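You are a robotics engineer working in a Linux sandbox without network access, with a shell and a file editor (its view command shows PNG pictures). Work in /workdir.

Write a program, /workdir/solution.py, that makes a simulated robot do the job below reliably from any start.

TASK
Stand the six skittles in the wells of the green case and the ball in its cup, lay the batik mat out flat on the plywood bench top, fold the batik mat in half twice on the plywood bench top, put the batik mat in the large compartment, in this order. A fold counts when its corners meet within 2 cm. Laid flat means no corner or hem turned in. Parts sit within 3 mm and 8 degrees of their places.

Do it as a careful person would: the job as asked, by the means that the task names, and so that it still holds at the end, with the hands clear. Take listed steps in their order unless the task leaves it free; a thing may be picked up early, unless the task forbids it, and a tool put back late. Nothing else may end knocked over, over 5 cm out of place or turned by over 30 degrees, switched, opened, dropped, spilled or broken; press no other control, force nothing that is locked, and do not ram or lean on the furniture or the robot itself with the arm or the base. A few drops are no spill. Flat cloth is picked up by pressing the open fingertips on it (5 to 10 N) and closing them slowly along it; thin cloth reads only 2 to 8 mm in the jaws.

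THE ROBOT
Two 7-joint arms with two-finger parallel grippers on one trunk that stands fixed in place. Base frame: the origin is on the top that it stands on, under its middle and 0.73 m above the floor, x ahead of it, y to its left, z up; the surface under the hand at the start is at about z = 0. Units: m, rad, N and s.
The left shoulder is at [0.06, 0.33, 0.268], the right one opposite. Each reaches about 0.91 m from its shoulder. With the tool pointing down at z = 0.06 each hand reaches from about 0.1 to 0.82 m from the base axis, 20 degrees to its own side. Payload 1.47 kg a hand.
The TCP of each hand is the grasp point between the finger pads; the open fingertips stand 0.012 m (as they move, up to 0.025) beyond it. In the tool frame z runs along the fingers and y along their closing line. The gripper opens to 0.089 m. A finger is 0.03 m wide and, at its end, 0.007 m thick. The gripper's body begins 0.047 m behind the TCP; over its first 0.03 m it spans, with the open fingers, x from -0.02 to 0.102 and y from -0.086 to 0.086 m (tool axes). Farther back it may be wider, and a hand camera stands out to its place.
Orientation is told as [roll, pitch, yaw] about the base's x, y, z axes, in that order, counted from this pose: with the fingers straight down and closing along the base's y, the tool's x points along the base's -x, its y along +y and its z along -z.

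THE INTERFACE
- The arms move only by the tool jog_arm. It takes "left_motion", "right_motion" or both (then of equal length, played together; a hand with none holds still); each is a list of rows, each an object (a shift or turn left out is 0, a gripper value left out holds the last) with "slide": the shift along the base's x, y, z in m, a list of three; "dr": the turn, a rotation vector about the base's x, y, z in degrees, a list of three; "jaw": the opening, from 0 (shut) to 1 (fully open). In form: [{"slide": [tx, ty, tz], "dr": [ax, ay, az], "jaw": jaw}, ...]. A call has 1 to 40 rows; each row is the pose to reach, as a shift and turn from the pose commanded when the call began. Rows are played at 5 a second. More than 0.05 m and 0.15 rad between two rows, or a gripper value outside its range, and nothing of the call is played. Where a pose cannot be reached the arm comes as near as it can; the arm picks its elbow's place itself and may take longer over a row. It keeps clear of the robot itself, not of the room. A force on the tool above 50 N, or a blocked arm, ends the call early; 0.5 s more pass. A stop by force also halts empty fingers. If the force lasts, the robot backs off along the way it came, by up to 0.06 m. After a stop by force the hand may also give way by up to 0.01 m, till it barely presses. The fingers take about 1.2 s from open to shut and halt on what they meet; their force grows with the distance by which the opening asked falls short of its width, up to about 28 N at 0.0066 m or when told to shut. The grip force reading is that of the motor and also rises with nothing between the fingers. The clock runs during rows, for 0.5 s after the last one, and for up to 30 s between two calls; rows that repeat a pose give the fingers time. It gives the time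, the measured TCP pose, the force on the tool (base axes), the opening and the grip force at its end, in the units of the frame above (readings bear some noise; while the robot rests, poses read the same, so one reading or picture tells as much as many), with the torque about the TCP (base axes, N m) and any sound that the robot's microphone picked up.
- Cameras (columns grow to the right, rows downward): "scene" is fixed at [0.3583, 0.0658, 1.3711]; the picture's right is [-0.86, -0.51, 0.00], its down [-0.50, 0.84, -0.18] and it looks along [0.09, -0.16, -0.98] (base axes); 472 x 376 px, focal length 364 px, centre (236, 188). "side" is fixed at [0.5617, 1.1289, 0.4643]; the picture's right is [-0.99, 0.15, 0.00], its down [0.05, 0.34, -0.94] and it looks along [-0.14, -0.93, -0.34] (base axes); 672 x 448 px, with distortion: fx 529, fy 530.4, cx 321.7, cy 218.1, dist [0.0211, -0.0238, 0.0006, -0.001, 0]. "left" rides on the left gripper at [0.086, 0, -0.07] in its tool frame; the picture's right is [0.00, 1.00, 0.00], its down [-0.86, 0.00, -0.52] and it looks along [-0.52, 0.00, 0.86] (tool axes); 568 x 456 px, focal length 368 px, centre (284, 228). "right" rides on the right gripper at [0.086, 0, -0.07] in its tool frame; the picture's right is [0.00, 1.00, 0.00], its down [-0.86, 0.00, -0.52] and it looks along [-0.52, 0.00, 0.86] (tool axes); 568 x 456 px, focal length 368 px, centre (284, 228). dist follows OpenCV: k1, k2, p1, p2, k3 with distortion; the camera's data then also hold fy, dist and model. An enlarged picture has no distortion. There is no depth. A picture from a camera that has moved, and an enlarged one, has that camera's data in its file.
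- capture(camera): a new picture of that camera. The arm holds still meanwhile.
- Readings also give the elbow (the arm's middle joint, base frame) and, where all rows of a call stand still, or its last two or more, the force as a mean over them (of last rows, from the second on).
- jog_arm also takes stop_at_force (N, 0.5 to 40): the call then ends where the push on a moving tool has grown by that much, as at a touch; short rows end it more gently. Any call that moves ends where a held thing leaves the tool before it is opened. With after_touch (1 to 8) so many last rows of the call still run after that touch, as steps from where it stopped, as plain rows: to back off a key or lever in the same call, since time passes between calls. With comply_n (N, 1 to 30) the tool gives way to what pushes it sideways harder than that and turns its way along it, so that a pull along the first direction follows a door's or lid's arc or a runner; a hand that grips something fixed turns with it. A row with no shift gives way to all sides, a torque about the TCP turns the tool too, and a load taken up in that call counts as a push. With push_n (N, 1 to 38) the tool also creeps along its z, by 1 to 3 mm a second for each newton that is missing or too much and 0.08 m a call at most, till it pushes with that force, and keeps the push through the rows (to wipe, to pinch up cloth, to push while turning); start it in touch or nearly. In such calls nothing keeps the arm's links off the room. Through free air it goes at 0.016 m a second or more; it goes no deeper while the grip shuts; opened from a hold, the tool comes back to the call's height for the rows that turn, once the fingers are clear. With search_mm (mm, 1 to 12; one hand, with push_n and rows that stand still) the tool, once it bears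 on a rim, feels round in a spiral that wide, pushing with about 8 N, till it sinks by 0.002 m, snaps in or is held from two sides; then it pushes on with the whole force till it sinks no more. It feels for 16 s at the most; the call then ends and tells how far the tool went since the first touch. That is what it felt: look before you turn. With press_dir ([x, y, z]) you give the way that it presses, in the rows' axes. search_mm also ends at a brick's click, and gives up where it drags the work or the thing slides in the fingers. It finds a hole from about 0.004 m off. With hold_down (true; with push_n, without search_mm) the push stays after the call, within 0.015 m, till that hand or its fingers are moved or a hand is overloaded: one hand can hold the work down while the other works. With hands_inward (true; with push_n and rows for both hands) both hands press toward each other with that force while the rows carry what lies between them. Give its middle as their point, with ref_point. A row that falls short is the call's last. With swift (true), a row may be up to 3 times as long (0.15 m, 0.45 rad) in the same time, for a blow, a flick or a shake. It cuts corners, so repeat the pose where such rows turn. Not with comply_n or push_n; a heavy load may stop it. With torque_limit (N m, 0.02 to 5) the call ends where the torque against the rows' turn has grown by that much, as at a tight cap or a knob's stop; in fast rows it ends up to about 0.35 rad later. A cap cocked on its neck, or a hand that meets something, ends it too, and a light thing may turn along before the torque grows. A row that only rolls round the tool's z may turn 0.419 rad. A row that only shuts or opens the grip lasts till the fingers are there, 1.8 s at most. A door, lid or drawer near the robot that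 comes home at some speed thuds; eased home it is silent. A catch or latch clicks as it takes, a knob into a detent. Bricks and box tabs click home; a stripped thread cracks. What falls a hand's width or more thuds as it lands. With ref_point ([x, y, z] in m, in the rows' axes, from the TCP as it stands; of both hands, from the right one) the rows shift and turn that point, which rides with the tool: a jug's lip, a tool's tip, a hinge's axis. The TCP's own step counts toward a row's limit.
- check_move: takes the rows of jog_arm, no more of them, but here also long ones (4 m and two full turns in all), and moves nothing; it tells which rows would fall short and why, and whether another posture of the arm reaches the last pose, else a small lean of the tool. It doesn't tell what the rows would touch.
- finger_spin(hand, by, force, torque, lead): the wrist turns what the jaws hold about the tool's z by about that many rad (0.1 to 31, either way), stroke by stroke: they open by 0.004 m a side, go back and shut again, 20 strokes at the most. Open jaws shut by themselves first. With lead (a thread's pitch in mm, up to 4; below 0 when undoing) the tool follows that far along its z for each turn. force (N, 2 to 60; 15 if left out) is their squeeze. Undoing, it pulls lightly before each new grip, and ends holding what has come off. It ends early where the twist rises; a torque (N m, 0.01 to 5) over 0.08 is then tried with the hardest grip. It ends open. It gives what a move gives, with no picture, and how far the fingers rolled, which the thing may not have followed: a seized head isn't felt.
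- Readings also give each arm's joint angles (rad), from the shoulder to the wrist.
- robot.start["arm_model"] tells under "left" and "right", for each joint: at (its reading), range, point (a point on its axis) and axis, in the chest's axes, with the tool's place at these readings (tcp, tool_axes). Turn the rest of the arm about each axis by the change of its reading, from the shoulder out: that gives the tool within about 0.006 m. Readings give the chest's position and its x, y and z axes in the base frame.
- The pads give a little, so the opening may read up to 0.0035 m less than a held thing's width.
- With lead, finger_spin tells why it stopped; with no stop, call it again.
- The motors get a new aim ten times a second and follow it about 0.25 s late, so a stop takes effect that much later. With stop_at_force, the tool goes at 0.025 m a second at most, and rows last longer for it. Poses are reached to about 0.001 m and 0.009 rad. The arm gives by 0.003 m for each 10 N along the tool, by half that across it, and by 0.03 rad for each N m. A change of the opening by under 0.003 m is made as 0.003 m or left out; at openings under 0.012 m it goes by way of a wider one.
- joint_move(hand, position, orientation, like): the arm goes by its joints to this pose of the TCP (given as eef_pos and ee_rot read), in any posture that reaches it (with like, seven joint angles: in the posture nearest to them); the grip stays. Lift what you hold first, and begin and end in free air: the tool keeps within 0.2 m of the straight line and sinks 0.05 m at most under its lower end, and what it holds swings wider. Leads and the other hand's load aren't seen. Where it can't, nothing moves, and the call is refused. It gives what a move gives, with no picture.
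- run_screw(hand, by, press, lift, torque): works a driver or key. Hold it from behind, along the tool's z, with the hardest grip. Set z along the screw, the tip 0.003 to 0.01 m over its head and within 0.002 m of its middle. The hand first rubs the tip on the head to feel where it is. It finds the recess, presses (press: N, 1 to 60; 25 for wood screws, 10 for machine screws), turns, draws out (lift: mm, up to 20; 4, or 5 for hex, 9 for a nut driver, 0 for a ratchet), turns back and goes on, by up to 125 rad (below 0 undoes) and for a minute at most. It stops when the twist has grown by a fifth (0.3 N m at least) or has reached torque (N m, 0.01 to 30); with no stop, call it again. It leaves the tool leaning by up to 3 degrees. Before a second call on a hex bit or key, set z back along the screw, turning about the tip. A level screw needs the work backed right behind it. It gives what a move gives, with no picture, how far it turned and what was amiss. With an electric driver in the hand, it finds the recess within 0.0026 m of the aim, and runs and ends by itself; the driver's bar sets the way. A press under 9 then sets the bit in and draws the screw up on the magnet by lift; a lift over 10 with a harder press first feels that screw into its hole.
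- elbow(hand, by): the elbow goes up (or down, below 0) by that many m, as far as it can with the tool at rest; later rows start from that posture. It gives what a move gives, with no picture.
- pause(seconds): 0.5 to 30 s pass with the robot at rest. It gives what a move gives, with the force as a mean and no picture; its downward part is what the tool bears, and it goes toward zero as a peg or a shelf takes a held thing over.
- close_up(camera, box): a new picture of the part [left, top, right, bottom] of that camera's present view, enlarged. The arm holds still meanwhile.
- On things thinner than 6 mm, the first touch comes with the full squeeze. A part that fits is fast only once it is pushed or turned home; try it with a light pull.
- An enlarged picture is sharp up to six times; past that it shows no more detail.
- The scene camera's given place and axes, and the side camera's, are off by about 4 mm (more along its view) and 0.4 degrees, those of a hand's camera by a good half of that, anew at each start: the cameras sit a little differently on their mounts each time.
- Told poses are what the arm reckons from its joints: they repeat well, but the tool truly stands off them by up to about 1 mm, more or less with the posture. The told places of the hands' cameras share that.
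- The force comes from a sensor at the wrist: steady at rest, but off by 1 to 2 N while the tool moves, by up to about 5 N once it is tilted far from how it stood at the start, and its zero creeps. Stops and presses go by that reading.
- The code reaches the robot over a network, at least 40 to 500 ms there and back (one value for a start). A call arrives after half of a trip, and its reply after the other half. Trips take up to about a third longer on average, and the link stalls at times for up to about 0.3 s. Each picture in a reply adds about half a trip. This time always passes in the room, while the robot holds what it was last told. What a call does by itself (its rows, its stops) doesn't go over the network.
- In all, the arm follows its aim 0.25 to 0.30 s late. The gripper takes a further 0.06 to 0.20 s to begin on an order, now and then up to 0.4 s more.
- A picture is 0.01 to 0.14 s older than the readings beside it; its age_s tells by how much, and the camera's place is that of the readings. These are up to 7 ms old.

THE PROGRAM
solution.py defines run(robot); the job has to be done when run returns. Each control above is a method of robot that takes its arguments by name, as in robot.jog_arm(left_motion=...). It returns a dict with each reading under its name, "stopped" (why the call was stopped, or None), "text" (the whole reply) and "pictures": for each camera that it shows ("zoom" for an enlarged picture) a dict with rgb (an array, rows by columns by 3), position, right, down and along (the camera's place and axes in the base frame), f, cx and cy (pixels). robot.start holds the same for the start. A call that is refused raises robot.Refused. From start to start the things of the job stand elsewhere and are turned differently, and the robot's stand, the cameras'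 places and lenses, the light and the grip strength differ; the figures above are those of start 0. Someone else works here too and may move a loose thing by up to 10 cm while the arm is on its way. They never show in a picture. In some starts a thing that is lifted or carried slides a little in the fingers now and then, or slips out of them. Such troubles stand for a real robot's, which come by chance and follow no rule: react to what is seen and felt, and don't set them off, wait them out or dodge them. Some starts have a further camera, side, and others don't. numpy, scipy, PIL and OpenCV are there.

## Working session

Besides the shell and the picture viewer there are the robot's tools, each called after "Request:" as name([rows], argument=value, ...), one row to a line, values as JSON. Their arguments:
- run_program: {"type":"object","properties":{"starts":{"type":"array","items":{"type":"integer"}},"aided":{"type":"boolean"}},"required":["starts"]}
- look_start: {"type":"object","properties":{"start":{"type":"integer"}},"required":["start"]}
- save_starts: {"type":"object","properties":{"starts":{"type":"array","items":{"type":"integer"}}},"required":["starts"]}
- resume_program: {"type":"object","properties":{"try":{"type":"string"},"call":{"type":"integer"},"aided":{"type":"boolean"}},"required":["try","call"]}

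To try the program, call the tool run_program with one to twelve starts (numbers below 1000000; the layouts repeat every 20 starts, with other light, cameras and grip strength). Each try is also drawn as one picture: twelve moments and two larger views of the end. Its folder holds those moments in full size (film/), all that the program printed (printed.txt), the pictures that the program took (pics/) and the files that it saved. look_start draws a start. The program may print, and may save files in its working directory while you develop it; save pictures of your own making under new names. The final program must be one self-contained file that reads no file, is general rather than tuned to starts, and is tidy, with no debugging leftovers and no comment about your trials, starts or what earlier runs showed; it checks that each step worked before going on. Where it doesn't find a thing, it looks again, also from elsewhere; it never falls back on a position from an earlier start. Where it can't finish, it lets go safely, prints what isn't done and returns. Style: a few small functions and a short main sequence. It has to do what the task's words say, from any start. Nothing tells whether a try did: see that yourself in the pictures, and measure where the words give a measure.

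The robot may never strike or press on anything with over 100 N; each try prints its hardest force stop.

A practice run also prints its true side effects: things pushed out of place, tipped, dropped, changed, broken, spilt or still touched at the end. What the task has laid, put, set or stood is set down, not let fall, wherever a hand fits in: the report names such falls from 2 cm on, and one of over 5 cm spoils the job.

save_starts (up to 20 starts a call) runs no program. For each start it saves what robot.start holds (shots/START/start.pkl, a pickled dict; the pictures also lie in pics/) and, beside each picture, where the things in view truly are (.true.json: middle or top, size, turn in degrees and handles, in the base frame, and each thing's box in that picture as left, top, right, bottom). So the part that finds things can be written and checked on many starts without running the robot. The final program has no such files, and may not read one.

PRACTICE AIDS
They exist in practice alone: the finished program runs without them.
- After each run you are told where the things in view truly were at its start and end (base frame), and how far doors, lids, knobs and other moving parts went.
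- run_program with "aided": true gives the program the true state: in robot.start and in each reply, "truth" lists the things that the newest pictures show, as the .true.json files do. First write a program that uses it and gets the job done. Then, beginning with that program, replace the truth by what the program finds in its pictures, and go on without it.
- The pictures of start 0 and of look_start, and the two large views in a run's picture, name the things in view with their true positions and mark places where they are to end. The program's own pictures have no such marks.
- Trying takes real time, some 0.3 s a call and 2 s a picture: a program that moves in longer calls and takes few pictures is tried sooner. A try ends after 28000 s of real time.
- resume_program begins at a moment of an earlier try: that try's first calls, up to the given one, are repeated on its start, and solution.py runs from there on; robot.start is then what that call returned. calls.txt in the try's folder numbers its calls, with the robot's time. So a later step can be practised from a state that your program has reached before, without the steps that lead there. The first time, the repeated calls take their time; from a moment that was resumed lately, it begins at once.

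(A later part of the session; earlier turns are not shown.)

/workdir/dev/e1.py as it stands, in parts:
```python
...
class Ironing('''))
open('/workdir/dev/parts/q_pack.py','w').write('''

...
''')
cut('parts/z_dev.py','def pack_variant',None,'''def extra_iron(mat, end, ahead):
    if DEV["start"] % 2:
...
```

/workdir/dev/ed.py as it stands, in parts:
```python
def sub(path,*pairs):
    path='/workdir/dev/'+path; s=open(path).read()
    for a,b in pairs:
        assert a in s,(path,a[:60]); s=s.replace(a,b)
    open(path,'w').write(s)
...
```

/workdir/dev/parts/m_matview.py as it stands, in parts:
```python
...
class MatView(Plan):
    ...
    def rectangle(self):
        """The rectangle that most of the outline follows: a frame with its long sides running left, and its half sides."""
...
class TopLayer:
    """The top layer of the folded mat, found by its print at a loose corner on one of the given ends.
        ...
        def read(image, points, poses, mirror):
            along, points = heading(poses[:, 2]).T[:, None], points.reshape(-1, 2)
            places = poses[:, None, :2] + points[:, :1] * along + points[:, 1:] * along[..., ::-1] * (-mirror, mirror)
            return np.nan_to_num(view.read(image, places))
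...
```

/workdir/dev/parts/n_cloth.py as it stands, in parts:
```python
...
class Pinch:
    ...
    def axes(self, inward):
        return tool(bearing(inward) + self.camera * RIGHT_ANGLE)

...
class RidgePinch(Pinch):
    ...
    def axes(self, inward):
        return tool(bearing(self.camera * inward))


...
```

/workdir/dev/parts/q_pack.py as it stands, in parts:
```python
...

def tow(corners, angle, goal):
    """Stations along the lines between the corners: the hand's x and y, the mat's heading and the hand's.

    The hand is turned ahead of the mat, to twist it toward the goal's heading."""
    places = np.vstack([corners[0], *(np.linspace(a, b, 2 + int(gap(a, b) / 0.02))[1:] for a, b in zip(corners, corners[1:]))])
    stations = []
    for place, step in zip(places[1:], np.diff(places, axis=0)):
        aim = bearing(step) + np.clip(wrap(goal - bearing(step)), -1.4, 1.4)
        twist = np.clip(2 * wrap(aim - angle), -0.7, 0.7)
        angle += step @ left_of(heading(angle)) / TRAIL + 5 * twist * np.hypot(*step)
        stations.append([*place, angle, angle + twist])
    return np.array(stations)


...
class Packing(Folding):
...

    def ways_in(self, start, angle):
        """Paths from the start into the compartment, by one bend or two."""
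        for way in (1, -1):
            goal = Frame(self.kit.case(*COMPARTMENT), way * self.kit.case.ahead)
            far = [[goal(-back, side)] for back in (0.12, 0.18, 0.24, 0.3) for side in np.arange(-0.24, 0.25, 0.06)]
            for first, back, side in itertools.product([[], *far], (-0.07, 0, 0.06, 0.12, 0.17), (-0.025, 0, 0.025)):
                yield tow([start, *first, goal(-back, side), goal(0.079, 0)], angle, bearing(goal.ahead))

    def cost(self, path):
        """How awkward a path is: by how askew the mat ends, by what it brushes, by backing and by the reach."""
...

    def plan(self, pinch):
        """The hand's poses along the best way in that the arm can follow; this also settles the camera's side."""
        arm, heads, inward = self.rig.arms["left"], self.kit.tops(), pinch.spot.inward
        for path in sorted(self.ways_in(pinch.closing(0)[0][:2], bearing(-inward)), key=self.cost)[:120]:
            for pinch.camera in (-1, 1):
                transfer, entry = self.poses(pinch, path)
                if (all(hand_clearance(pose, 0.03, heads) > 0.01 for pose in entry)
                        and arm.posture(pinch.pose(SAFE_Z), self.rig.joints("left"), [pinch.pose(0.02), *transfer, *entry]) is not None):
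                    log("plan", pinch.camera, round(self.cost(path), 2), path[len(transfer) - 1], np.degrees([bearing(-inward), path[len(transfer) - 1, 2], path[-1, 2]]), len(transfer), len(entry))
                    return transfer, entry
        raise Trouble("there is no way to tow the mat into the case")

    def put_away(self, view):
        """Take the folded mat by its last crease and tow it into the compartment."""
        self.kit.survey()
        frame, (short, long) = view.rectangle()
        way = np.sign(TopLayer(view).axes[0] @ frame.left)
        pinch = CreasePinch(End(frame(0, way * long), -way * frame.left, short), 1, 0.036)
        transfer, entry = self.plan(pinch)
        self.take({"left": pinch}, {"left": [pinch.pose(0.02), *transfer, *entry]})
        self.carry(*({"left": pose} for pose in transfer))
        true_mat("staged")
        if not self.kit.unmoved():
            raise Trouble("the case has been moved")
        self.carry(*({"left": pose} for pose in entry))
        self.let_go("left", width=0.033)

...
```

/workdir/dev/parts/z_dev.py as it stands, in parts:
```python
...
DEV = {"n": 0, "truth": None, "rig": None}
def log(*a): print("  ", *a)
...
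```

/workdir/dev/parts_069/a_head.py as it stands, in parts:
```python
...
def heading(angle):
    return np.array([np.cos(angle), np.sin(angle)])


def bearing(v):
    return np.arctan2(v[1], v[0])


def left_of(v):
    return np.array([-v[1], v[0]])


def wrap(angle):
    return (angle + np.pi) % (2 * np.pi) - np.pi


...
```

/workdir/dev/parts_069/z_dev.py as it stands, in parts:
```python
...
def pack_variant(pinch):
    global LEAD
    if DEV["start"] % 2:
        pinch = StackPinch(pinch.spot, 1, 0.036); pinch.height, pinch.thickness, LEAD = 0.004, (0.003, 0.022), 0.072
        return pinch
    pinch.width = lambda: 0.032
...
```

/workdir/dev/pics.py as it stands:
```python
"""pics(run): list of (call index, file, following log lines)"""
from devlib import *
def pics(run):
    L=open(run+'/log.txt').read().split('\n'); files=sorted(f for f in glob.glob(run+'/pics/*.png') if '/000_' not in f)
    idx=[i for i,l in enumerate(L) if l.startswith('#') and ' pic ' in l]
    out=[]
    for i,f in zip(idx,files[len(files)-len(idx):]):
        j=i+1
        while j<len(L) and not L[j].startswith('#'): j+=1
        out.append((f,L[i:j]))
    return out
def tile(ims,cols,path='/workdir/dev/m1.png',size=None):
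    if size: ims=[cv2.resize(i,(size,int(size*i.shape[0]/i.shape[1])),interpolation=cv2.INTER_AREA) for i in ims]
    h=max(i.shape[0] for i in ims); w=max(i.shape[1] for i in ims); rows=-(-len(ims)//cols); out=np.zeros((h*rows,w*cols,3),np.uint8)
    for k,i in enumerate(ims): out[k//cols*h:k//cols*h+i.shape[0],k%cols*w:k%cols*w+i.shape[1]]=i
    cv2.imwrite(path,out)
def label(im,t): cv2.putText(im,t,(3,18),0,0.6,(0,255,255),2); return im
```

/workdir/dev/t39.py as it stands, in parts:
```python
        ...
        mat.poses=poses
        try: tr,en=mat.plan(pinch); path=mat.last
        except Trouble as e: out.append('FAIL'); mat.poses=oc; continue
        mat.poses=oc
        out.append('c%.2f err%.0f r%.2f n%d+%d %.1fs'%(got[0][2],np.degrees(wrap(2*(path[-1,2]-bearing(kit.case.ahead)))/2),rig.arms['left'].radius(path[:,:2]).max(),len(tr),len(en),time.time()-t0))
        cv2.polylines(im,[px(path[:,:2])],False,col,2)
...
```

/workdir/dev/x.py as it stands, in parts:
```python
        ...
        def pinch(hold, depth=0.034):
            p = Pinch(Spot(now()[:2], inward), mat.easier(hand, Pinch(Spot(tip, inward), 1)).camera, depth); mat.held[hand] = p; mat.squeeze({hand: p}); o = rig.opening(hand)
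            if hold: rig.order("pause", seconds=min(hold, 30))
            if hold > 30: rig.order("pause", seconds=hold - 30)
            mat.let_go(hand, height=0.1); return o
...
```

View /workdir/runs/077_start103/film.png

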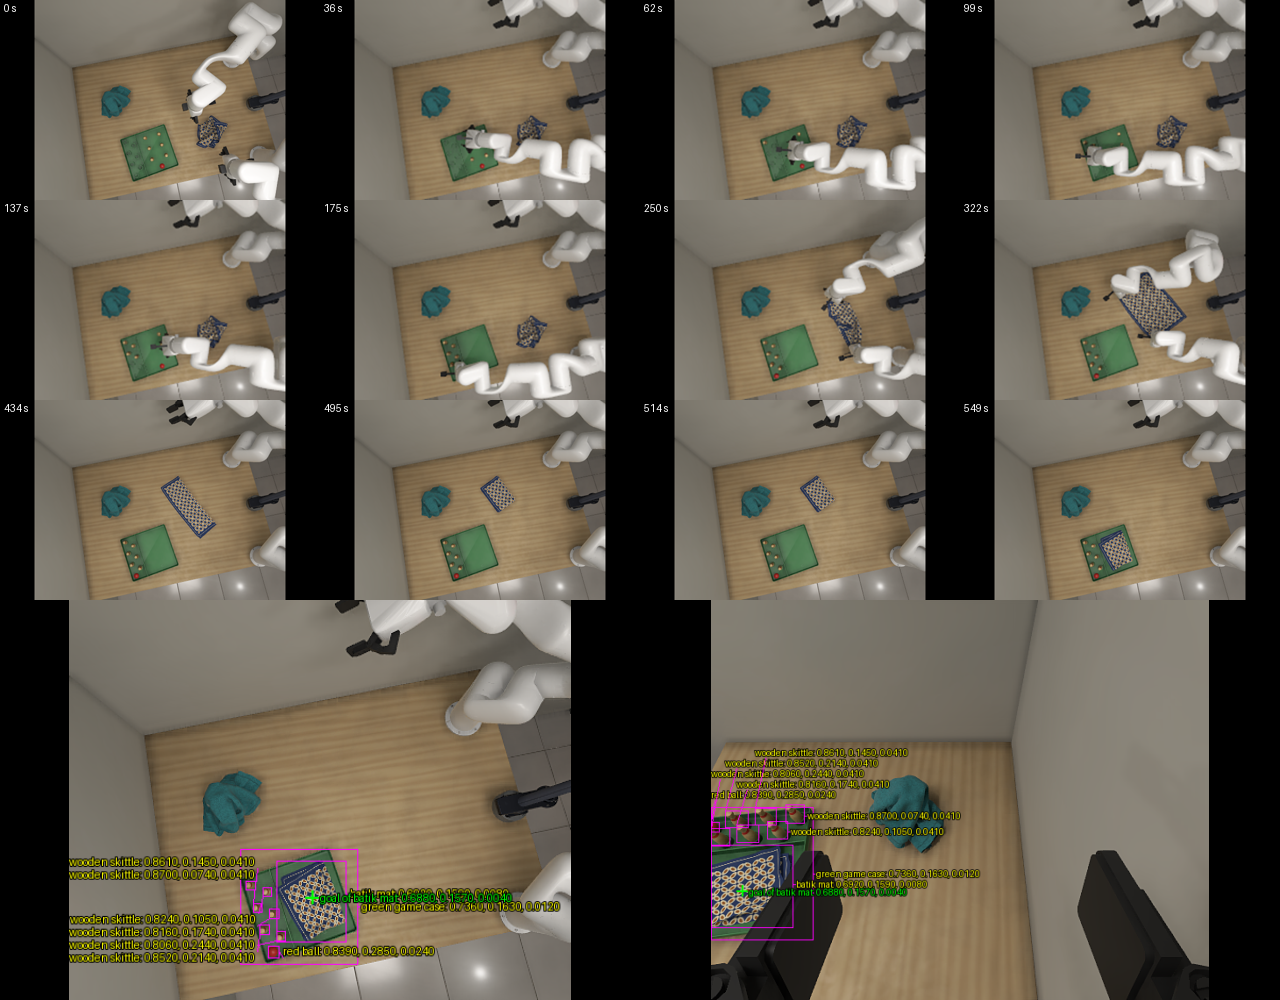

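```bash
cd /workdir/runs; for r in 069_start1* 07[0-6]_*; do [ -f $r/log.txt ] || continue; grep -q "^   plan" $r/log.txt || continue; echo == $r; awk '/^   plan/{f=1} f' $r/log.txt | grep -E "^   plan|jog_a L|staged|step3" | cut -c1-170 | sed -n '1p;5,11p' | grep -vE "0\.19 \]" ; grep "^   step[23]" $r/log.txt | sed 's/.*true//' ; done 2>&1 | head -120; cat ../dev/parts_069/q_pack.py | tail -50
```

```text
== 069_start100
   plan -1 0.64 [0.498 0.104 0.4   0.04 ] [-63.144  22.939  22.939] 16 16
#377 t830.0 jog_a L [ 0.454 -0.001  0.028] r[  0   0 117] F[-3.0, -0.1, 7.3] o32.1 c0.23 s0.0
#378 t837.9 jog_a L [ 0.455 -0.002  0.028] r[  0   0 117] F[-1.7, -0.8, 6.9] o4.1 c0.23 s-0.0
#379 t839.6 jog_a L [ 0.453 -0.     0.041] r[  0   0 117] F[-0.9, -0.7, -1.4] o2.0 c0.22 s0.0
#380 t843.9 jog_a L [0.584 0.141 0.04 ] r[   0    0 -157] F[-0.9, -0.9, -1.0] o2.0 c0.26 s-0.2
   MAT staged [[0.392, 0.18, 0.002], [0.404, 0.184, 0.008], [0.373, 0.17, 0.007], [0.401, 0.185, 0.008]] open 0.26 top 0.037 {}
#382 t848.8 jog_a L [0.825 0.264 0.045] r[   7   13 -156] F[-1.3, -1.0, -1.3] o2.0 c0.14 s-0.2
#383 t850.7 jog_a L [0.826 0.265 0.036] r[   7   13 -156] F[-1.0, -1.1, -0.4] o2.0 c0.13 s-0.2 stopped in row 1 (left hand): the force on the tool changed by as much as w
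 [[69, 89, 1], [69, 94, 7], [63, 110, 5], [74, 80, 8]] gaps [ 7 12 14 17 22 31]
 [[68, 99, 6], [74, 45, 10], [50, 119, 14], [71, 89, 11]] gaps [11 28 36 45 55 78]
== 069_start101
   plan -1 0.49 [ 0.561 -0.144  0.854  0.04 ] [-65.442  48.91   58.91 ] 20 17
#319 t559.8 jog_a L [ 0.405 -0.093  0.026] r[  -3    0 -155] F[-1.1, 1.3, 8.5] o45.6 c0.20 s0.0
#320 t567.7 jog_a L [ 0.398 -0.078  0.028] r[  -3    0 -156] F[0.7, -1.5, 6.7] o4.1 c0.20 s0.0
#321 t568.7 jog_a L [ 0.396 -0.074  0.041] r[  -1    0 -156] F[0.0, -0.1, -0.4] o3.6 c0.20 s0.0
#322 t573.5 jog_a L [ 0.61  -0.09   0.041] r[  0   0 -41] F[-0.2, -0.2, 0.2] o3.6 c0.17 s-0.3
   MAT staged [[0.417, -0.087, 0.005], [0.422, -0.08, 0.014], [0.429, -0.076, 0.011], [0.416, -0.088, 0.001]] open 0.24 top 0.043 {}
#324 t578.1 jog_a L [0.753 0.16  0.045] r[  1  -3 -31] F[-0.1, -0.5, -0.2] o3.6 c0.16 s-0.3
#325 t580.2 jog_a L [0.753 0.16  0.045] r[  1  -3 -31] F[-0.1, -0.3, -0.1] o32.8 c0.16 s-0.3
 [[69, 100, 2], [75, 99, 13], [76, 93, 11], [67, 101, 1]] gaps [ 2  6 13 13 14 15]
 [[67, 95, 9], [72, 89, 17], [73, 87, 16], [67, 98, 5]] gaps [ 2  5 11 12 16 16]
== 069_start102
   plan -1 0.64 [0.477 0.125 0.256 0.04 ] [-67.559  14.654  14.654] 15 16
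#439 t914.3 jog_a L [ 0.452 -0.061  0.029] r[  0   0 112] F[-1.9, 1.5, 7.2] o32.4 c0.22 s0.0
#440 t923.1 jog_a L [ 0.451 -0.062  0.029] r[  0   1 112] F[-1.2, -1.4, 6.2] o2.7 c0.22 s0.0
#441 t924.4 jog_a L [ 0.45  -0.06   0.041] r[  0  -1 113] F[-0.4, -0.2, -1.0] o0.0 c0.22 s0.0 stopped in row 1 (left hand): the held thing left the tool; the commanded po
#442 t926.9 jog_a L [ 0.45  -0.06   0.041] r[  0  -1 113] F[-0.4, -0.3, -1.0] o32.1 c0.22 s0.0
#443 t928.6 jog_a L [ 0.449 -0.06   0.169] r[  0  -1 113] F[-0.7, 0.4, -1.3] o32.1 c0.21 s0.0
#445 t931.0 jog_a L [ 0.452 -0.062  0.059] r[  0   0 113] F[-0.6, -0.3, -1.0] o32.1 c0.22 s0.0
#446 t933.2 jog_a L [ 0.452 -0.061  0.03 ] r[  0   0 112] F[-0.5, -0.1, 0.6] o32.1 c0.22 s0.0
 [[71, 89, 3], [67, 104, 6], [62, 106, 8], [66, 82, 1]] gaps [ 5  8 17 20 23 26]
 [[69, 87, 8], [70, 106, 9], [73, 101, 14], [67, 84, 6]] gaps [ 5  7 16 18 20 22]
 [[69, 87, 8], [70, 105, 9], [73, 101, 14], [67, 84, 6]] gaps [ 5  7 16 18 20 22]
 [[70, 87, 8], [70, 105, 9], [73, 101, 14], [67, 84, 6]] gaps [ 5  7 16 18 20 22]
== 069_start104
   plan -1 0.83 [ 0.616 -0.135  1.332  0.04 ] [-65.144  76.295 106.295] 36 17
#485 t922.1 jog_a L [ 0.424 -0.065  0.03 ] r[  0   0 114] F[-0.9, 1.0, 7.5] o31.9 c0.21 s0.0
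#486 t925.3 jog_a L [ 0.425 -0.064  0.029] r[  0   0 115] F[-0.5, 1.1, 7.5] o0.0 c0.21 s0.0
#487 t926.4 jog_a L [ 0.423 -0.063  0.043] r[  0   0 115] F[0.0, 0.2, 0.3] o0.0 c0.21 s0.0
#488 t928.6 jog_a L [ 0.423 -0.064  0.043] r[  0   0 115] F[-0.1, 0.2, 0.3] o31.9 c0.21 s0.0
#489 t930.2 jog_a L [ 0.422 -0.063  0.17 ] r[  0   0 115] F[-0.2, 0.5, -0.1] o31.9 c0.20 s0.0
#491 t932.3 jog_a L [ 0.424 -0.064  0.059] r[  0   0 115] F[0.0, 0.1, 0.6] o31.9 c0.21 s0.0
#492 t934.4 jog_a L [ 0.424 -0.062  0.031] r[  0   0 115] F[-0.1, -0.2, 2.1] o31.9 c0.21 s0.0
 [[70, 98, 3], [58, 86, 8], [73, 102, 12], [68, 93, 1]] gaps [ 6 10 14 15 18 22]
 [[-68, -100, 8], [-52, -86, 20], [-77, -83, 12], [-65, -89, 5]] gaps [12 15 20 20 25 26]
 [[-66, -107, 8], [-52, -87, 19], [-77, -56, 9], [-65, -97, 5]] gaps [10 22 27 41 42 51]
== 069_start105
   plan 1 2.65 [ 0.667 -0.153  1.014  0.04 ] [-60.891  58.087 118.087] 35 27
#346 t576.7 jog_a L [ 0.427 -0.029  0.026] r[ 3  0 29] F[-2.0, 2.4, 9.0] o45.9 c0.22 s0.0
#347 t584.8 jog_a L [ 0.419 -0.014  0.028] r[ 3 -1 29] F[1.3, -0.1, 6.9] o6.5 c0.22 s0.0
#348 t586.2 jog_a L [ 0.417 -0.011  0.041] r[ 0  0 29] F[0.4, 0.9, -0.4] o3.2 c0.22 s0.0
#349 t593.9 jog_a L [ 0.704 -0.093  0.04 ] r[  1  18 148] F[0.1, 0.5, -0.3] o3.2 c0.15 s-0.3
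   MAT staged [[0.538, -0.111, 0.011], [0.547, -0.117, 0.003], [0.537, -0.125, 0.001], [0.566, -0.103, 0.021]] open 0.23 top 0.052 {}
#351 t600.2 jog_a L [0.72  0.279 0.046] r[   0    0 -152] F[0.6, 0.5, -0.3] o3.2 c0.21 s-0.4
#352 t602.2 jog_a L [0.72  0.279 0.045] r[   0    0 -152] F[0.6, 0.9, -0.3] o33.5 c0.20 s-0.4
 [[75, 108, 6], [62, 95, 3], [59, 105, 1], [71, 86, 19]] gaps [11 17 18 20 26 29]
 [[-76, -98, 11], [-68, -90, 7], [-63, -104, 5], [-69, -85, 24]] gaps [12 15 16 18 20 28]
== 069_start106
   plan -1 1.3 [ 0.571 -0.187  1.272  0.04 ] [-59.925  72.881 122.881] 24 21
#286 t557.8 jog_a L [ 0.417 -0.079  0.031] r[  0   1 120] F[-0.6, 1.4, 7.1] o32.0 c0.21 s0.0
#287 t566.5 jog_a L [ 0.417 -0.08   0.03 ] r[  0   1 120] F[0.1, -0.7, 6.7] o6.0 c0.21 s0.0
#288 t568.2 jog_a L [ 0.415 -0.078  0.042] r[  0  -1 120] F[0.5, 0.7, -1.0] o2.0 c0.21 s0.0
#289 t574.8 jog_a L [ 0.597 -0.099  0.04 ] r[   0    0 -107] F[0.6, 0.8, 0.2] o2.0 c0.18 s-0.3
   MAT staged [[0.46, -0.024, 0.01], [0.406, -0.018, 0.001], [0.412, -0.016, 0.002], [0.413, -0.017, 0.005]] open 0.22 top 0.057 {}
#291 t580.4 jog_a L [0.566 0.199 0.045] r[  0   0 -57] F[0.4, -0.3, -0.5] o2.0 c0.23 s-0.3
#292 t582.1 jog_a L [0.566 0.2   0.035] r[  0   0 -57] F[0.6, 0.0, 0.7] o2.0 c0.23 s-0.3 stopped in row 1 (left hand): the force on the tool changed by as much as was ask
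 [[74, 93, 14], [67, 103, 1], [69, 97, 2], [71, 98, 3]] gaps [ 2  6  7 12 13 18]
 [[-70, -45, 35], [-65, -77, 1], [-59, -72, 3], [-54, -73, 5]] gaps [ 5  8 12 43 44 47]
== 069_start107
   plan -1 0.52 [ 0.457  0.182 -0.259  0.04 ] [-65.444 -14.836 -14.836] 9 16
#311 t619.3 jog_a L [ 0.412 -0.027  0.025] r[  -3    0 -156] F[-1.1, 1.1, 6.8] o46.0 c0.21 s0.0
#312 t622.6 jog_a L [ 0.405 -0.012  0.028] r[  -3    0 -156] F[0.2, -1.0, 7.6] o11.5 c0.21 s0.0
#313 t623.8 jog_a L [ 0.403 -0.009  0.042] r[   0    0 -155] F[-0.1, 0.1, -0.1] o11.3 c0.21 s0.0
#314 t626.5 jog_a L [0.526 0.163 0.04 ] r[   0    0 -105] F[-0.4, 0.0, 0.1] o11.5 c0.26 s-0.1
   MAT staged [[0.34, 0.203, 0.001], [0.349, 0.201, 0.007], [0.342, 0.209, 0.003], [0.338, 0.207, 0.003]] open 0.24 top 0.035 {}
#316 t631.2 jog_a L [0.793 0.114 0.045] r[  15    0 -105] F[-0.4, 0.5, -0.1] o11.5 c0.15 s-0.1
#317 t633.5 jog_a L [0.793 0.114 0.046] r[  15    0 -105] F[-0.3, 0.1, 0.0] o32.4 c0.15 s-0.1
 [[65, 95, 1], [57, 94, 6], [72, 93, 4], [70, 96, 3]] gaps [ 4  5  8  9 13 15]
 [[64, 103, 5], [59, 94, 12], [68, 100, 9], [68, 103, 7]] gaps [ 4  5  6 11 13 14]
== 069_start108
   plan -1 0.39 [0.526 0.001 0.79  0.04 ] [-56.764  45.278  45.278] 18 16
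#467 t812.5 jog_a L [ 0.436 -0.031  0.029] r[  0   0 123] F[-0.9, 0.9, 6.7] o31.7 c0.22 s0.0
#468 t815.5 jog_a L [ 0.437 -0.032  0.028] r[  0   0 123] F[-0.6, -0.3, 7.1] o1.4 c0.22 s0.0
#469 t816.4 jog_a L [ 0.436 -0.03   0.042] r[  0   0 123] F[-0.3, -0.5, 0.1] o1.4 c0.22 s0.0
#470 t818.5 jog_a L [ 0.436 -0.03   0.043] r[  0   0 123] F[-0.4, -0.3, -0.1] o31.7 c0.22 s0.0
#471 t820.1 jog_a L [ 0.435 -0.03   0.17 ] r[  0   0 123] F[-0.4, -0.1, -0.3] o31.7 c0.21 s0.0
#473 t821.8 jog_a L [ 0.437 -0.033  0.058] r[  0   0 124] F[-0.1, -0.3, 0.2] o31.7 c0.22 s0.0
#474 t823.5 jog_a L [ 0.436 -0.032  0.03 ] r[  0   0 123] F[-0.6, -0.7, 0.6] o31.7 c0.22 s0.0
 [[76, 97, 14], [54, 79, 1], [72, 96, 1], [75, 107, 1]] gaps [12 14 17 25 31 35]
 [[87, 55, 13], [68, 100, 5], [71, 102, 6], [72, 102, 12]] gaps [ 3  6  8 49 49 50]
== 069_start109
   plan -1 0.49 [0.449 0.123 0.066 0.04 ] [-64.933   3.768   3.768] 12 16
#387 t674.2 jog_a L [ 0.426 -0.059  0.025] r[  -3    0 -154] F[-1.3, 0.5, 7.6] o45.6 c0.21 s0.0
#388 t677.2 jog_a L [ 0.419 -0.044  0.028] r[  -3    0 -155] F[0.0, -1.9, 7.2] o10.5 c0.21 s0.0
#389 t678.1 jog_a L [ 0.417 -0.041  0.042] r[   0    0 -155] F[-0.6, -0.3, 0.2] o9.7 c0.21 s0.0
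#390 t681.2 jog_a L [0.521 0.128 0.04 ] r[  0   0 -86] F[-0.4, -0.3, 0.9] o3.6 c0.24 s-0.1
   MAT staged [[0.34, 0.161, 0.005], [0.354, 0.149, 0.004], [0.341, 0.164, 0.015], [0.337, 0.157, 0.005]] open 0.23 top 0.042 {}
#392 t685.3 jog_a L [0.79  0.164 0.046] r[ 12  -3 -86] F[-0.9, 0.0, 0.6] o3.6 c0.16 s-0.2
#393 t687.4 jog_a L [0.79  0.165 0.045] r[ 12  -3 -86] F[-0.3, -0.2, 0.5] o32.8 c0.16 s-0.2
 [[71, 100, 5], [57, 89, 4], [75, 98, 15], [68, 104, 5]] gaps [ 5 11 14 18 18 23]
 [[70, 101, 11], [57, 87, 8], [75, 95, 19], [67, 103, 11]] gaps [ 4 11 14 19 19 23]
== 069_start110
   plan -1 0.47 [ 0.396  0.093 -0.134  0.04 ] [-65.909  -7.652  -7.652] 11 16
#419 t821.7 jog_a L [ 0.398 -0.088  0.029] r[  0   0 114] F[-0.1, 0.8, 6.8] o32.8 c0.20 s0.0
#420 t830.6 jog_a L [ 0.398 -0.089  0.029] r[  0   1 114] F[1.4, -0.6, 7.7] o7.3 c0.20 s0.0
#421 t832.3 jog_a L [ 0.397 -0.087  0.043] r[  0  -1 114] F[1.2, -0.7, 0.4] o2.0 c0.20 s0.0
#422 t835.3 jog_a L [0.488 0.081 0.04 ] r[  0   0 172] F[1.2, -1.2, 0.5] o2.0 c0.23 s-0.1
   MAT staged [[0.304, 0.136, 0.013], [0.299, 0.13, 0.001], [0.295, 0.134, 0.002], [0.294, 0.14, 0.009]] open 0.25 top 0.037 {}
#424 t840.0 jog_a L [0.76  0.064 0.044] r[  3  12 173] F[0.7, -1.1, 0.1] o2.0 c0.16 s-0.1
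#425 t841.6 jog_a L [0.761 0.063 0.038] r[  3  12 173] F[0.9, -1.2, 1.9] o2.0 c0.15 s-0.1 stopped in row 1 (left hand): the force on the tool changed by as much as was as
 [[67, 98, 12], [64, 98, 1], [69, 101, 2], [73, 104, 8]] gaps [ 6  8  9 10 12 14]
 [[72, 98, 20], [65, 103, 5], [67, 104, 6], [72, 102, 14]] gaps [ 3  7 10 11 16 17]
 [[72, 98, 20], [65, 103, 5], [67, 104, 6], [72, 102, 14]] gaps [ 3  7 10 11 16 17]
 [[72, 97, 20], [65, 102, 5], [67, 104, 6], [72, 102, 14]] gaps [ 3  7 10 11 16 17]
== 069_start111
   plan 1 1.01 [ 0.574 -0.162  1.252  0.04 ] [-65.238  71.749 111.749] 24 21
#314 t563.9 jog_a L [ 0.429 -0.06   0.025] r[ 3  0 25] F[-1.8, 0.7, 8.2] o45.5 c0.21 s0.0
#315 t567.2 jog_a L [ 0.421 -0.044  0.028] r[ 3  0 24] F[-0.7, -1.4, 7.4] o5.9 c0.21 s0.0
#316 t568.6 jog_a L [ 0.42  -0.042  0.042] r[ 1  0 25] F[-0.2, -0.3, -0.4] o4.0 c0.21 s0.0
                    yield glide([start, *via, stage]), entry

    def cost(self, transfer, entry):
        """How awkward a way in is: by what the mat would brush, and by the turns and the reach that it takes."""
        path = np.vstack([transfer, entry])
        points, turns = footprints(path), abs(np.diff(path[:, 2]))
        parts = np.linalg.norm(self.kit.case.local(points)[..., None, :] - np.vstack([WELLS, CUP]), axis=-1).min()
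        bumps = len(transfer) > 1 and self.off_case(points[:len(transfer)]).min() < 0.012
        astray = (self.bench.room_at(points) == 0) & (self.off_case(points) > 0.03)
        reach = self.rig.arms["left"].radius(path[:, :2] + LEAD * heading(path[:, 2]).T)
        return (10 * bumps + 100 * max(0.035 - parts, 0) + 3 * astray.mean(1).max() + 5 * max(reach.max() - 0.7, 0)
                + 0.1 * turns.sum() + turns[len(transfer):].sum() ** 2 + 0.005 * len(path))

    def poses(self, pinch, path):
        return [self.rig.arms["left"].leaning(at(np.r_[x, y] + LEAD * heading(angle), z), pinch.axes(-heading(angle)))
                for x, y, angle, z in path]

    def plan(self, pinch, start):
        """The hand's poses along the best way in that the arm can follow; this also settles the camera's side."""
        arm, heads = self.rig.arms["left"], self.kit.tops()
        for paths in sorted(self.ways_in(start), key=lambda paths: self.cost(*paths))[:40]:
            for pinch.camera in (-1, 1):
                transfer, entry = (self.poses(pinch, path) for path in paths)
                if (all(hand_clearance(pose, 0.03, heads) > 0.01 for pose in entry)
                        and arm.posture(pinch.pose(SAFE_Z), self.rig.joints("left"), [pinch.pose(0.02), *transfer, *entry]) is not None):
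                    log("plan", pinch.camera, round(self.cost(*paths), 2), paths[0][-1], np.degrees([start[2], paths[0][-1][2], paths[1][-1][2]]), len(transfer), len(entry))
                    return transfer, entry
        raise Trouble("there is no way to slide the mat into the case")

    def put_away(self, view):
        """Take the folded mat by its last crease and slide it into the compartment."""
        self.kit.survey()
        frame, (short, long) = view.rectangle()
        way = np.sign(TopLayer(view).axes[0] @ frame.left)
        end = End(frame(0, way * long), -way * frame.left, short)
        pinch = RidgePinch(end, 1, LONG / 4 - LEAD)
        log(pinch := pack_variant(pinch) or pinch)
        transfer, entry = self.plan(pinch, np.r_[end.tip + LONG / 4 * end.inward, bearing(-end.inward), 0.04])
        self.take({"left": pinch}, {"left": [pinch.pose(0.02), *transfer, *entry]})
        self.carry(*({"left": pose} for pose in transfer))
        true_mat("staged")
        if not self.kit.unmoved():
            raise Trouble("the case has been moved")
        self.carry(*({"left": pose} for pose in entry))
        log(unpinch(self, pinch))
        self.let_go("left", width=0.033)
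        self.align("left", (0.003, 0))

    def lies_inside(self, view):
        return (abs(self.kit.case.local(view.outline) - COMPARTMENT) < HALF_COMPARTMENT + 0.002).all()
```

```bash
cd /workdir/dev; python3 - <<'E'
from pics import *
d='/workdir/runs/077_start103/pics/'
tile([cv2.imread(d+f) for f in ('350_zoom.png','355_left.png','362_zoom.png','369_zoom.png')],2)
E
```

```text
(no output)
```

View /workdir/dev/m1.png

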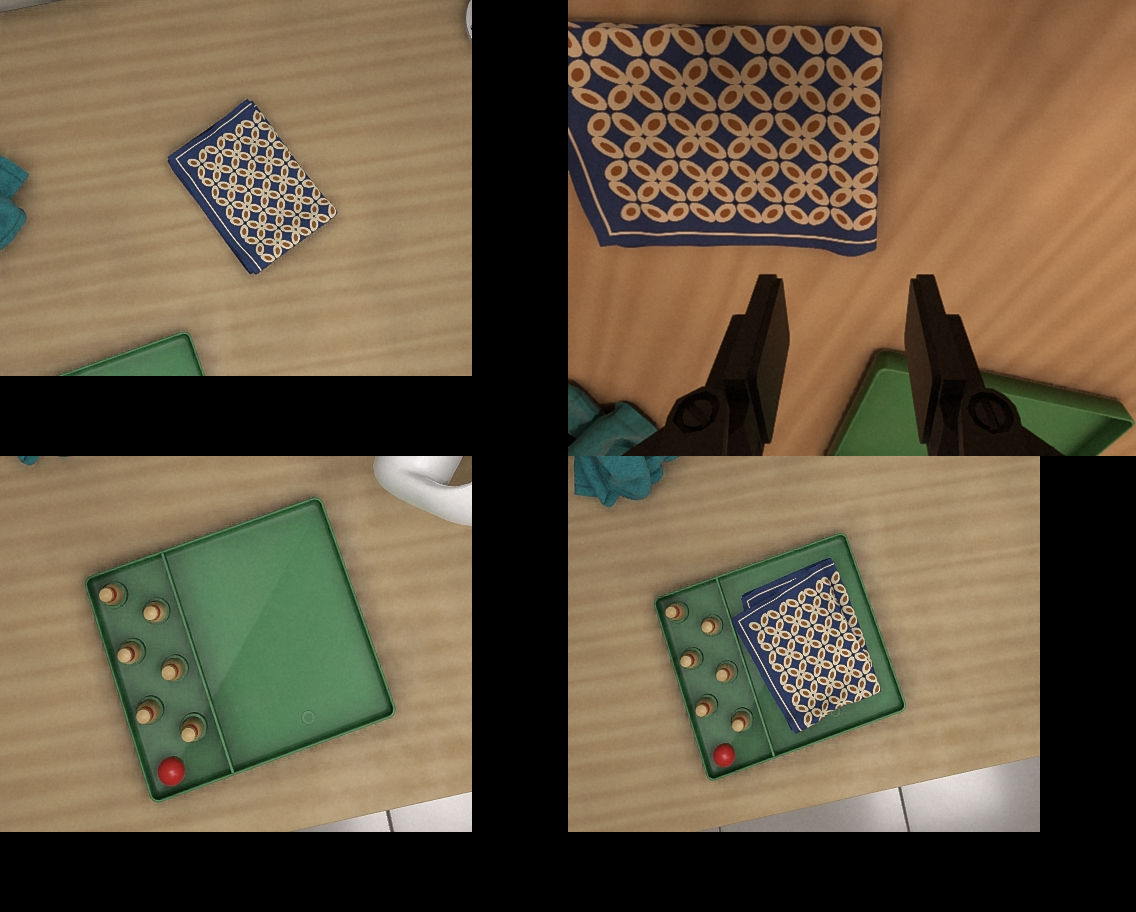

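```bash
cd /workdir/dev; ls -t t3*.py | head -5; cat t38.py; grep -n "def pack_variant" -A8 parts_069/z_dev.py; sed -n 1,40p parts_069/q_pack.py
```

```text
t39.py
t38.py
t37.py
t36.py
t35.py
import re,sys,ast; sys.path.insert(0,'/workdir/dev')
from pics import *
def bordered(self, corner, place):
    start = corner.tip + 0.022 * corner.inward
    lines = [np.linspace(start, place + b * left_of(unit(place - start)), 50)[15:42] for b in np.arange(-0.05, 0.051, 0.004)]
    return np.nan_to_num(self.read(self.blue, lines)).mean(1).max()
ims=[]
for run in sorted(glob.glob('runs/069_*')):
    T=open(run+'/log.txt').read(); L=T.split('\n')
    for f,l in pics(run):
        i=L.index(l[0])
        if len(l)>1 and l[1].startswith('    area') and any(x.startswith('   span') and float(x.split()[1])>0.415 for x in L[i-9:i]) and len(ims)<18:
            H={}
            for x in L[:i]:
                for h,p in re.findall(r' ([LR]) \[(.*?)\]',x): H[h]=np.array([float(t) for t in p.split()])[:2]
            p=cam(f); mid=(H['L']+H['R'])/2+(0.06,0.03); v=MatView(p,mid,0.27)
            im=drawmat(p,v,[])
            for c in v.corners:
                h=max(H.values(),key=lambda q:gap(q,c.tip))
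                if gap(h,c.tip)>0.31 and c.score>0.5:
                    q=(c.tip-v.origin)/v.cell; cv2.putText(im,'%.2f'%bordered(v,c,h),(int(q[0])-20,int(im.shape[0]-q[1])),0,1.1,(0,0,255),3)
            ims.append(label(im,run[-3:]))
tile(ims,6,size=330)
81:def pack_variant(pinch):
82-    global LEAD
83-    if DEV["start"] % 2:
84-        pinch = StackPinch(pinch.spot, 1, 0.036); pinch.height, pinch.thickness, LEAD = 0.004, (0.003, 0.022), 0.072
85-        return pinch
86-    pinch.width = lambda: 0.032
87-def unpinch(mat, pinch):
88-    rig = mat.rig
89-    if isinstance(pinch, RidgePinch):


# ---------------------------------------------------------------- putting the mat away

LEAD = 0.093                          # how far the hand that holds the folded mat is ahead of its middle
PLATE = np.array([(a, b) for a in np.linspace(-0.11, 0.1, 8) for b in (-0.075, 0, 0.075)])


def glide(stations, step=0.02):
    """Close stations along the lines between the given ones. Each is the mat's x, y and heading, and the hand's z."""
    legs = [np.linspace(a, b, 2 + int(max(gap(a[:2], b[:2]) / step, abs(a[2] - b[2]) / 0.1, abs(a[3] - b[3]) / step)))[1:]
            for a, b in zip(stations, stations[1:])]
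    return np.vstack(legs)


def footprints(stations):
    """The points that the folded mat covers at each station."""
    ahead = heading(stations[:, 2]).T[:, None]
    return stations[:, None, :2] + PLATE[:, :1] * ahead + PLATE[:, 1:] * ahead[..., ::-1] * (-1, 1)


class Packing(Folding):
    """Sliding the folded mat over the case's wall into the compartment, since its layers would part if it hung."""

    def off_case(self, points):
        return (abs(self.kit.case.local(points)) - HALF_CASE).max(-1)

    def ways_in(self, start):
        """Pairs of paths: over the bench to a place before the case, and from there into the compartment."""
        case = self.kit.case
        for way in (1, -1):
            goal = Frame(case(*COMPARTMENT), way * case.ahead)
            end = start[2] + wrap(bearing(goal.ahead) - start[2])
            last = [np.r_[goal(-0.04, 0), end, 0.062], np.r_[goal(0.008, 0), end, 0.045]]
            if gap(start[:2], goal.origin) < 0.14 and abs(end - start[2]) < 0.8:
                yield start[None], glide([start, *last[int(goal.local(start[:2])[0] > -0.05):]])
            for slant, back, side in itertools.product(np.radians(np.arange(-60, 61, 10)), (0.12, 0.07, 0.02), (-0.02, 0, 0.02)):
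                angle = start[2] + wrap(end + slant - start[2])
                forward = np.r_[heading(angle), 0, 0]
                bend = np.r_[goal(-back, side), angle, 0.072] - LEAD * forward
```

```bash
cd /workdir/dev; cat > e2.py <<'E'
from ed import *
sub('parts/q_pack.py',
('''def tow(corners, angle, goal):
    """Stations along the lines between the corners: the hand's x and y, the mat's heading and the hand's.

    The hand is turned ahead of the mat, to twist it toward the goal's heading."""''',
'''def tow(corners, angle, goal, loose):
    """Stations along the lines between the corners: the hand's x and y, the mat's heading and the hand's.

    The hand may twist the mat toward the goal's heading, but only toward the side of the loose hems (1 for left):
    the other way round, the top layer would fan out."""'''),
("        twist = np.clip(2 * wrap(aim - angle), -0.7, 0.7)\n","        twist = loose * np.clip(2 * loose * wrap(aim - angle), 0.04, 0.35)\n"),
("def ways_in(self, start, angle):","def ways_in(self, start, angle, loose):"),
("(-0.07, 0, 0.06, 0.12, 0.17), (-0.025, 0, 0.025)):","(-0.03, 0.03, 0.09, 0.16), np.linspace(-0.04, 0.04, 5)):"),
("angle, bearing(goal.ahead))","angle, bearing(goal.ahead), loose)"),
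("def plan(self, pinch):","def plan(self, pinch, loose):"),
("bearing(-inward)), key=self.cost)","bearing(-inward), loose), key=self.cost)"),
('''        frame, (short, long) = view.rectangle()
        way = np.sign(TopLayer(view).axes[0] @ frame.left)
''','''        (frame, (short, long)), (along, across) = view.rectangle(), TopLayer(view).axes
        way = np.sign(along @ frame.left)
'''),
("self.plan(pinch)\n","self.plan(pinch, -np.sign(across @ left_of(along)))\n"),
("short), 1, 0.036)\n","short), 1, 0.036)\n        log(pack_variant(pinch))\n"),
)
s=open('parts/z_dev.py').read()
s+='''def pack_variant(pinch):
    if DEV["start"] // 2 % 2: pinch.depth = 0.046
    return pinch.depth
'''
open('parts/z_dev.py','w').write(s)
s=open('t39.py').read()
s=s.replace("mat.plan(pinch)","mat.plan(pinch,s)").replace("got[0][2]","mat.cost(path)")
open('t39.py','w').write(s)
E
python3 e2.py; python3 t39.py
```

```text
0 ['c0.68 err-1 r0.75 n4+20 1.6s', 'c0.52 err-0 r0.75 n5+22 1.8s']
1 ['c0.49 err-0 r0.73 n1+28 1.6s', 'c0.34 err0 r0.71 n7+17 1.7s']
2 ['c0.62 err-1 r0.75 n4+21 1.6s', 'c0.56 err0 r0.75 n6+24 1.8s']
3 ['c2.32 err4 r0.69 n4+34 1.6s', 'c0.49 err-1 r0.69 n1+24 1.6s']
4 ['c2.21 err6 r0.66 n3+32 1.6s', 'c0.50 err0 r0.69 n2+24 1.7s']
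5 ['c3.38 err-9 r0.84 n5+38 2.0s', 'c1.33 err1 r0.83 n9+27 1.7s']
6 ['c1.63 err5 r0.67 n2+29 1.5s', 'c0.79 err-0 r0.75 n2+27 1.5s']
7 ['c0.75 err0 r0.76 n2+24 1.5s', 'c2.05 err-5 r0.84 n12+28 2.0s']
8 ['c0.74 err-1 r0.70 n7+21 1.5s', 'c0.26 err0 r0.70 n7+18 1.7s']
9 ['c0.58 err-0 r0.75 n2+24 1.5s', 'c1.67 err6 r0.75 n15+18 1.7s']
10 ['c0.52 err1 r0.73 n1+20 1.4s', 'c1.92 err-4 r0.86 n7+33 2.0s']
11 ['c1.52 err3 r0.70 n3+30 1.5s', 'c0.82 err-1 r0.74 n2+24 1.5s']
12 ['c0.61 err0 r0.77 n2+24 1.4s', 'c1.72 err6 r0.77 n15+18 1.7s']
13 ['c1.43 err4 r0.64 n2+28 1.4s', 'c0.71 err-0 r0.72 n2+27 1.4s']
14 ['c1.87 err-9 r0.68 n1+28 1.4s', 'c0.26 err0 r0.61 n6+17 1.4s']
15 ['c0.66 err-0 r0.77 n3+23 1.5s', 'c0.68 err0 r0.77 n16+18 1.6s']
16 ['c1.13 err-4 r0.68 n10+18 1.4s', 'c0.26 err-0 r0.68 n7+17 1.5s']
17 ['c0.67 err-0 r0.76 n3+23 1.5s', 'c0.65 err-0 r0.76 n16+18 1.6s']
18 ['c1.89 err3 r0.68 n3+30 1.4s', 'c0.76 err0 r0.75 n3+26 1.4s']
19 ['c0.60 err2 r0.71 n1+22 1.4s', 'c1.67 err-4 r0.83 n10+30 1.6s']
```

```bash
cd /workdir/dev; sed -i 's/mat.plan(pinch,s)/mat.plan(pinch,-s)/' t39.py; python3 t39.py
```

```text
0 ['c0.53 err-0 r0.75 n4+21 1.5s', 'c0.53 err0 r0.75 n8+19 1.6s']
1 ['c0.37 err-0 r0.71 n11+18 1.5s', 'c0.35 err-0 r0.71 n8+17 1.6s']
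2 ['c0.60 err1 r0.75 n4+21 1.5s', 'c0.57 err-0 r0.75 n13+17 1.6s']
3 ['c0.74 err-1 r0.74 n4+29 1.6s', 'c1.64 err4 r0.69 n25+23 1.6s']
4 ['c0.72 err0 r0.73 n14+22 1.6s', 'c1.22 err4 r0.66 n24+23 1.6s']
5 ['c1.16 err1 r0.83 n6+35 1.8s', 'c2.61 err-6 r0.84 n8+33 2.8s']
6 ['c0.90 err-1 r0.75 n6+29 1.6s', 'c0.64 err-0 r0.67 n7+37 1.7s']
7 ['c1.86 err5 r0.76 n2+25 1.5s', 'c0.78 err0 r0.76 n4+32 1.6s']
8 ['c0.23 err0 r0.70 n5+17 1.5s', 'c0.25 err-0 r0.70 n7+17 1.6s']
9 ['c1.38 err2 r0.75 n3+22 1.5s', 'c0.58 err0 r0.75 n15+17 1.7s']
10 ['c1.34 err5 r0.73 n1+24 1.4s', 'c0.58 err0 r0.73 n1+31 1.6s']
11 ['c0.97 err0 r0.77 n18+22 1.7s', 'c0.73 err1 r0.70 n9+33 1.6s']
12 ['c1.58 err6 r0.77 n2+25 1.5s', 'c0.68 err0 r0.77 n15+18 1.7s']
13 ['c0.92 err-3 r0.72 n10+25 1.6s', 'c0.63 err-0 r0.64 n6+37 1.7s']
14 ['c0.44 err0 r0.64 n1+23 1.4s', 'c0.47 err-0 r0.65 n8+17 1.5s']
15 ['c0.85 err0 r0.77 n8+20 1.5s', 'c0.67 err-0 r0.77 n16+17 1.7s']
16 ['c0.27 err-0 r0.68 n7+18 1.6s', 'c0.33 err-0 r0.68 n10+17 1.6s']
17 ['c0.85 err-0 r0.76 n8+20 1.6s', 'c0.65 err-0 r0.76 n16+17 1.7s']
18 ['c0.90 err0 r0.76 n17+22 1.7s', 'c0.93 err2 r0.68 n27+21 1.7s']
19 ['c1.65 err7 r0.71 n1+25 1.5s', 'c0.55 err1 r0.71 n4+29 1.7s']
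```

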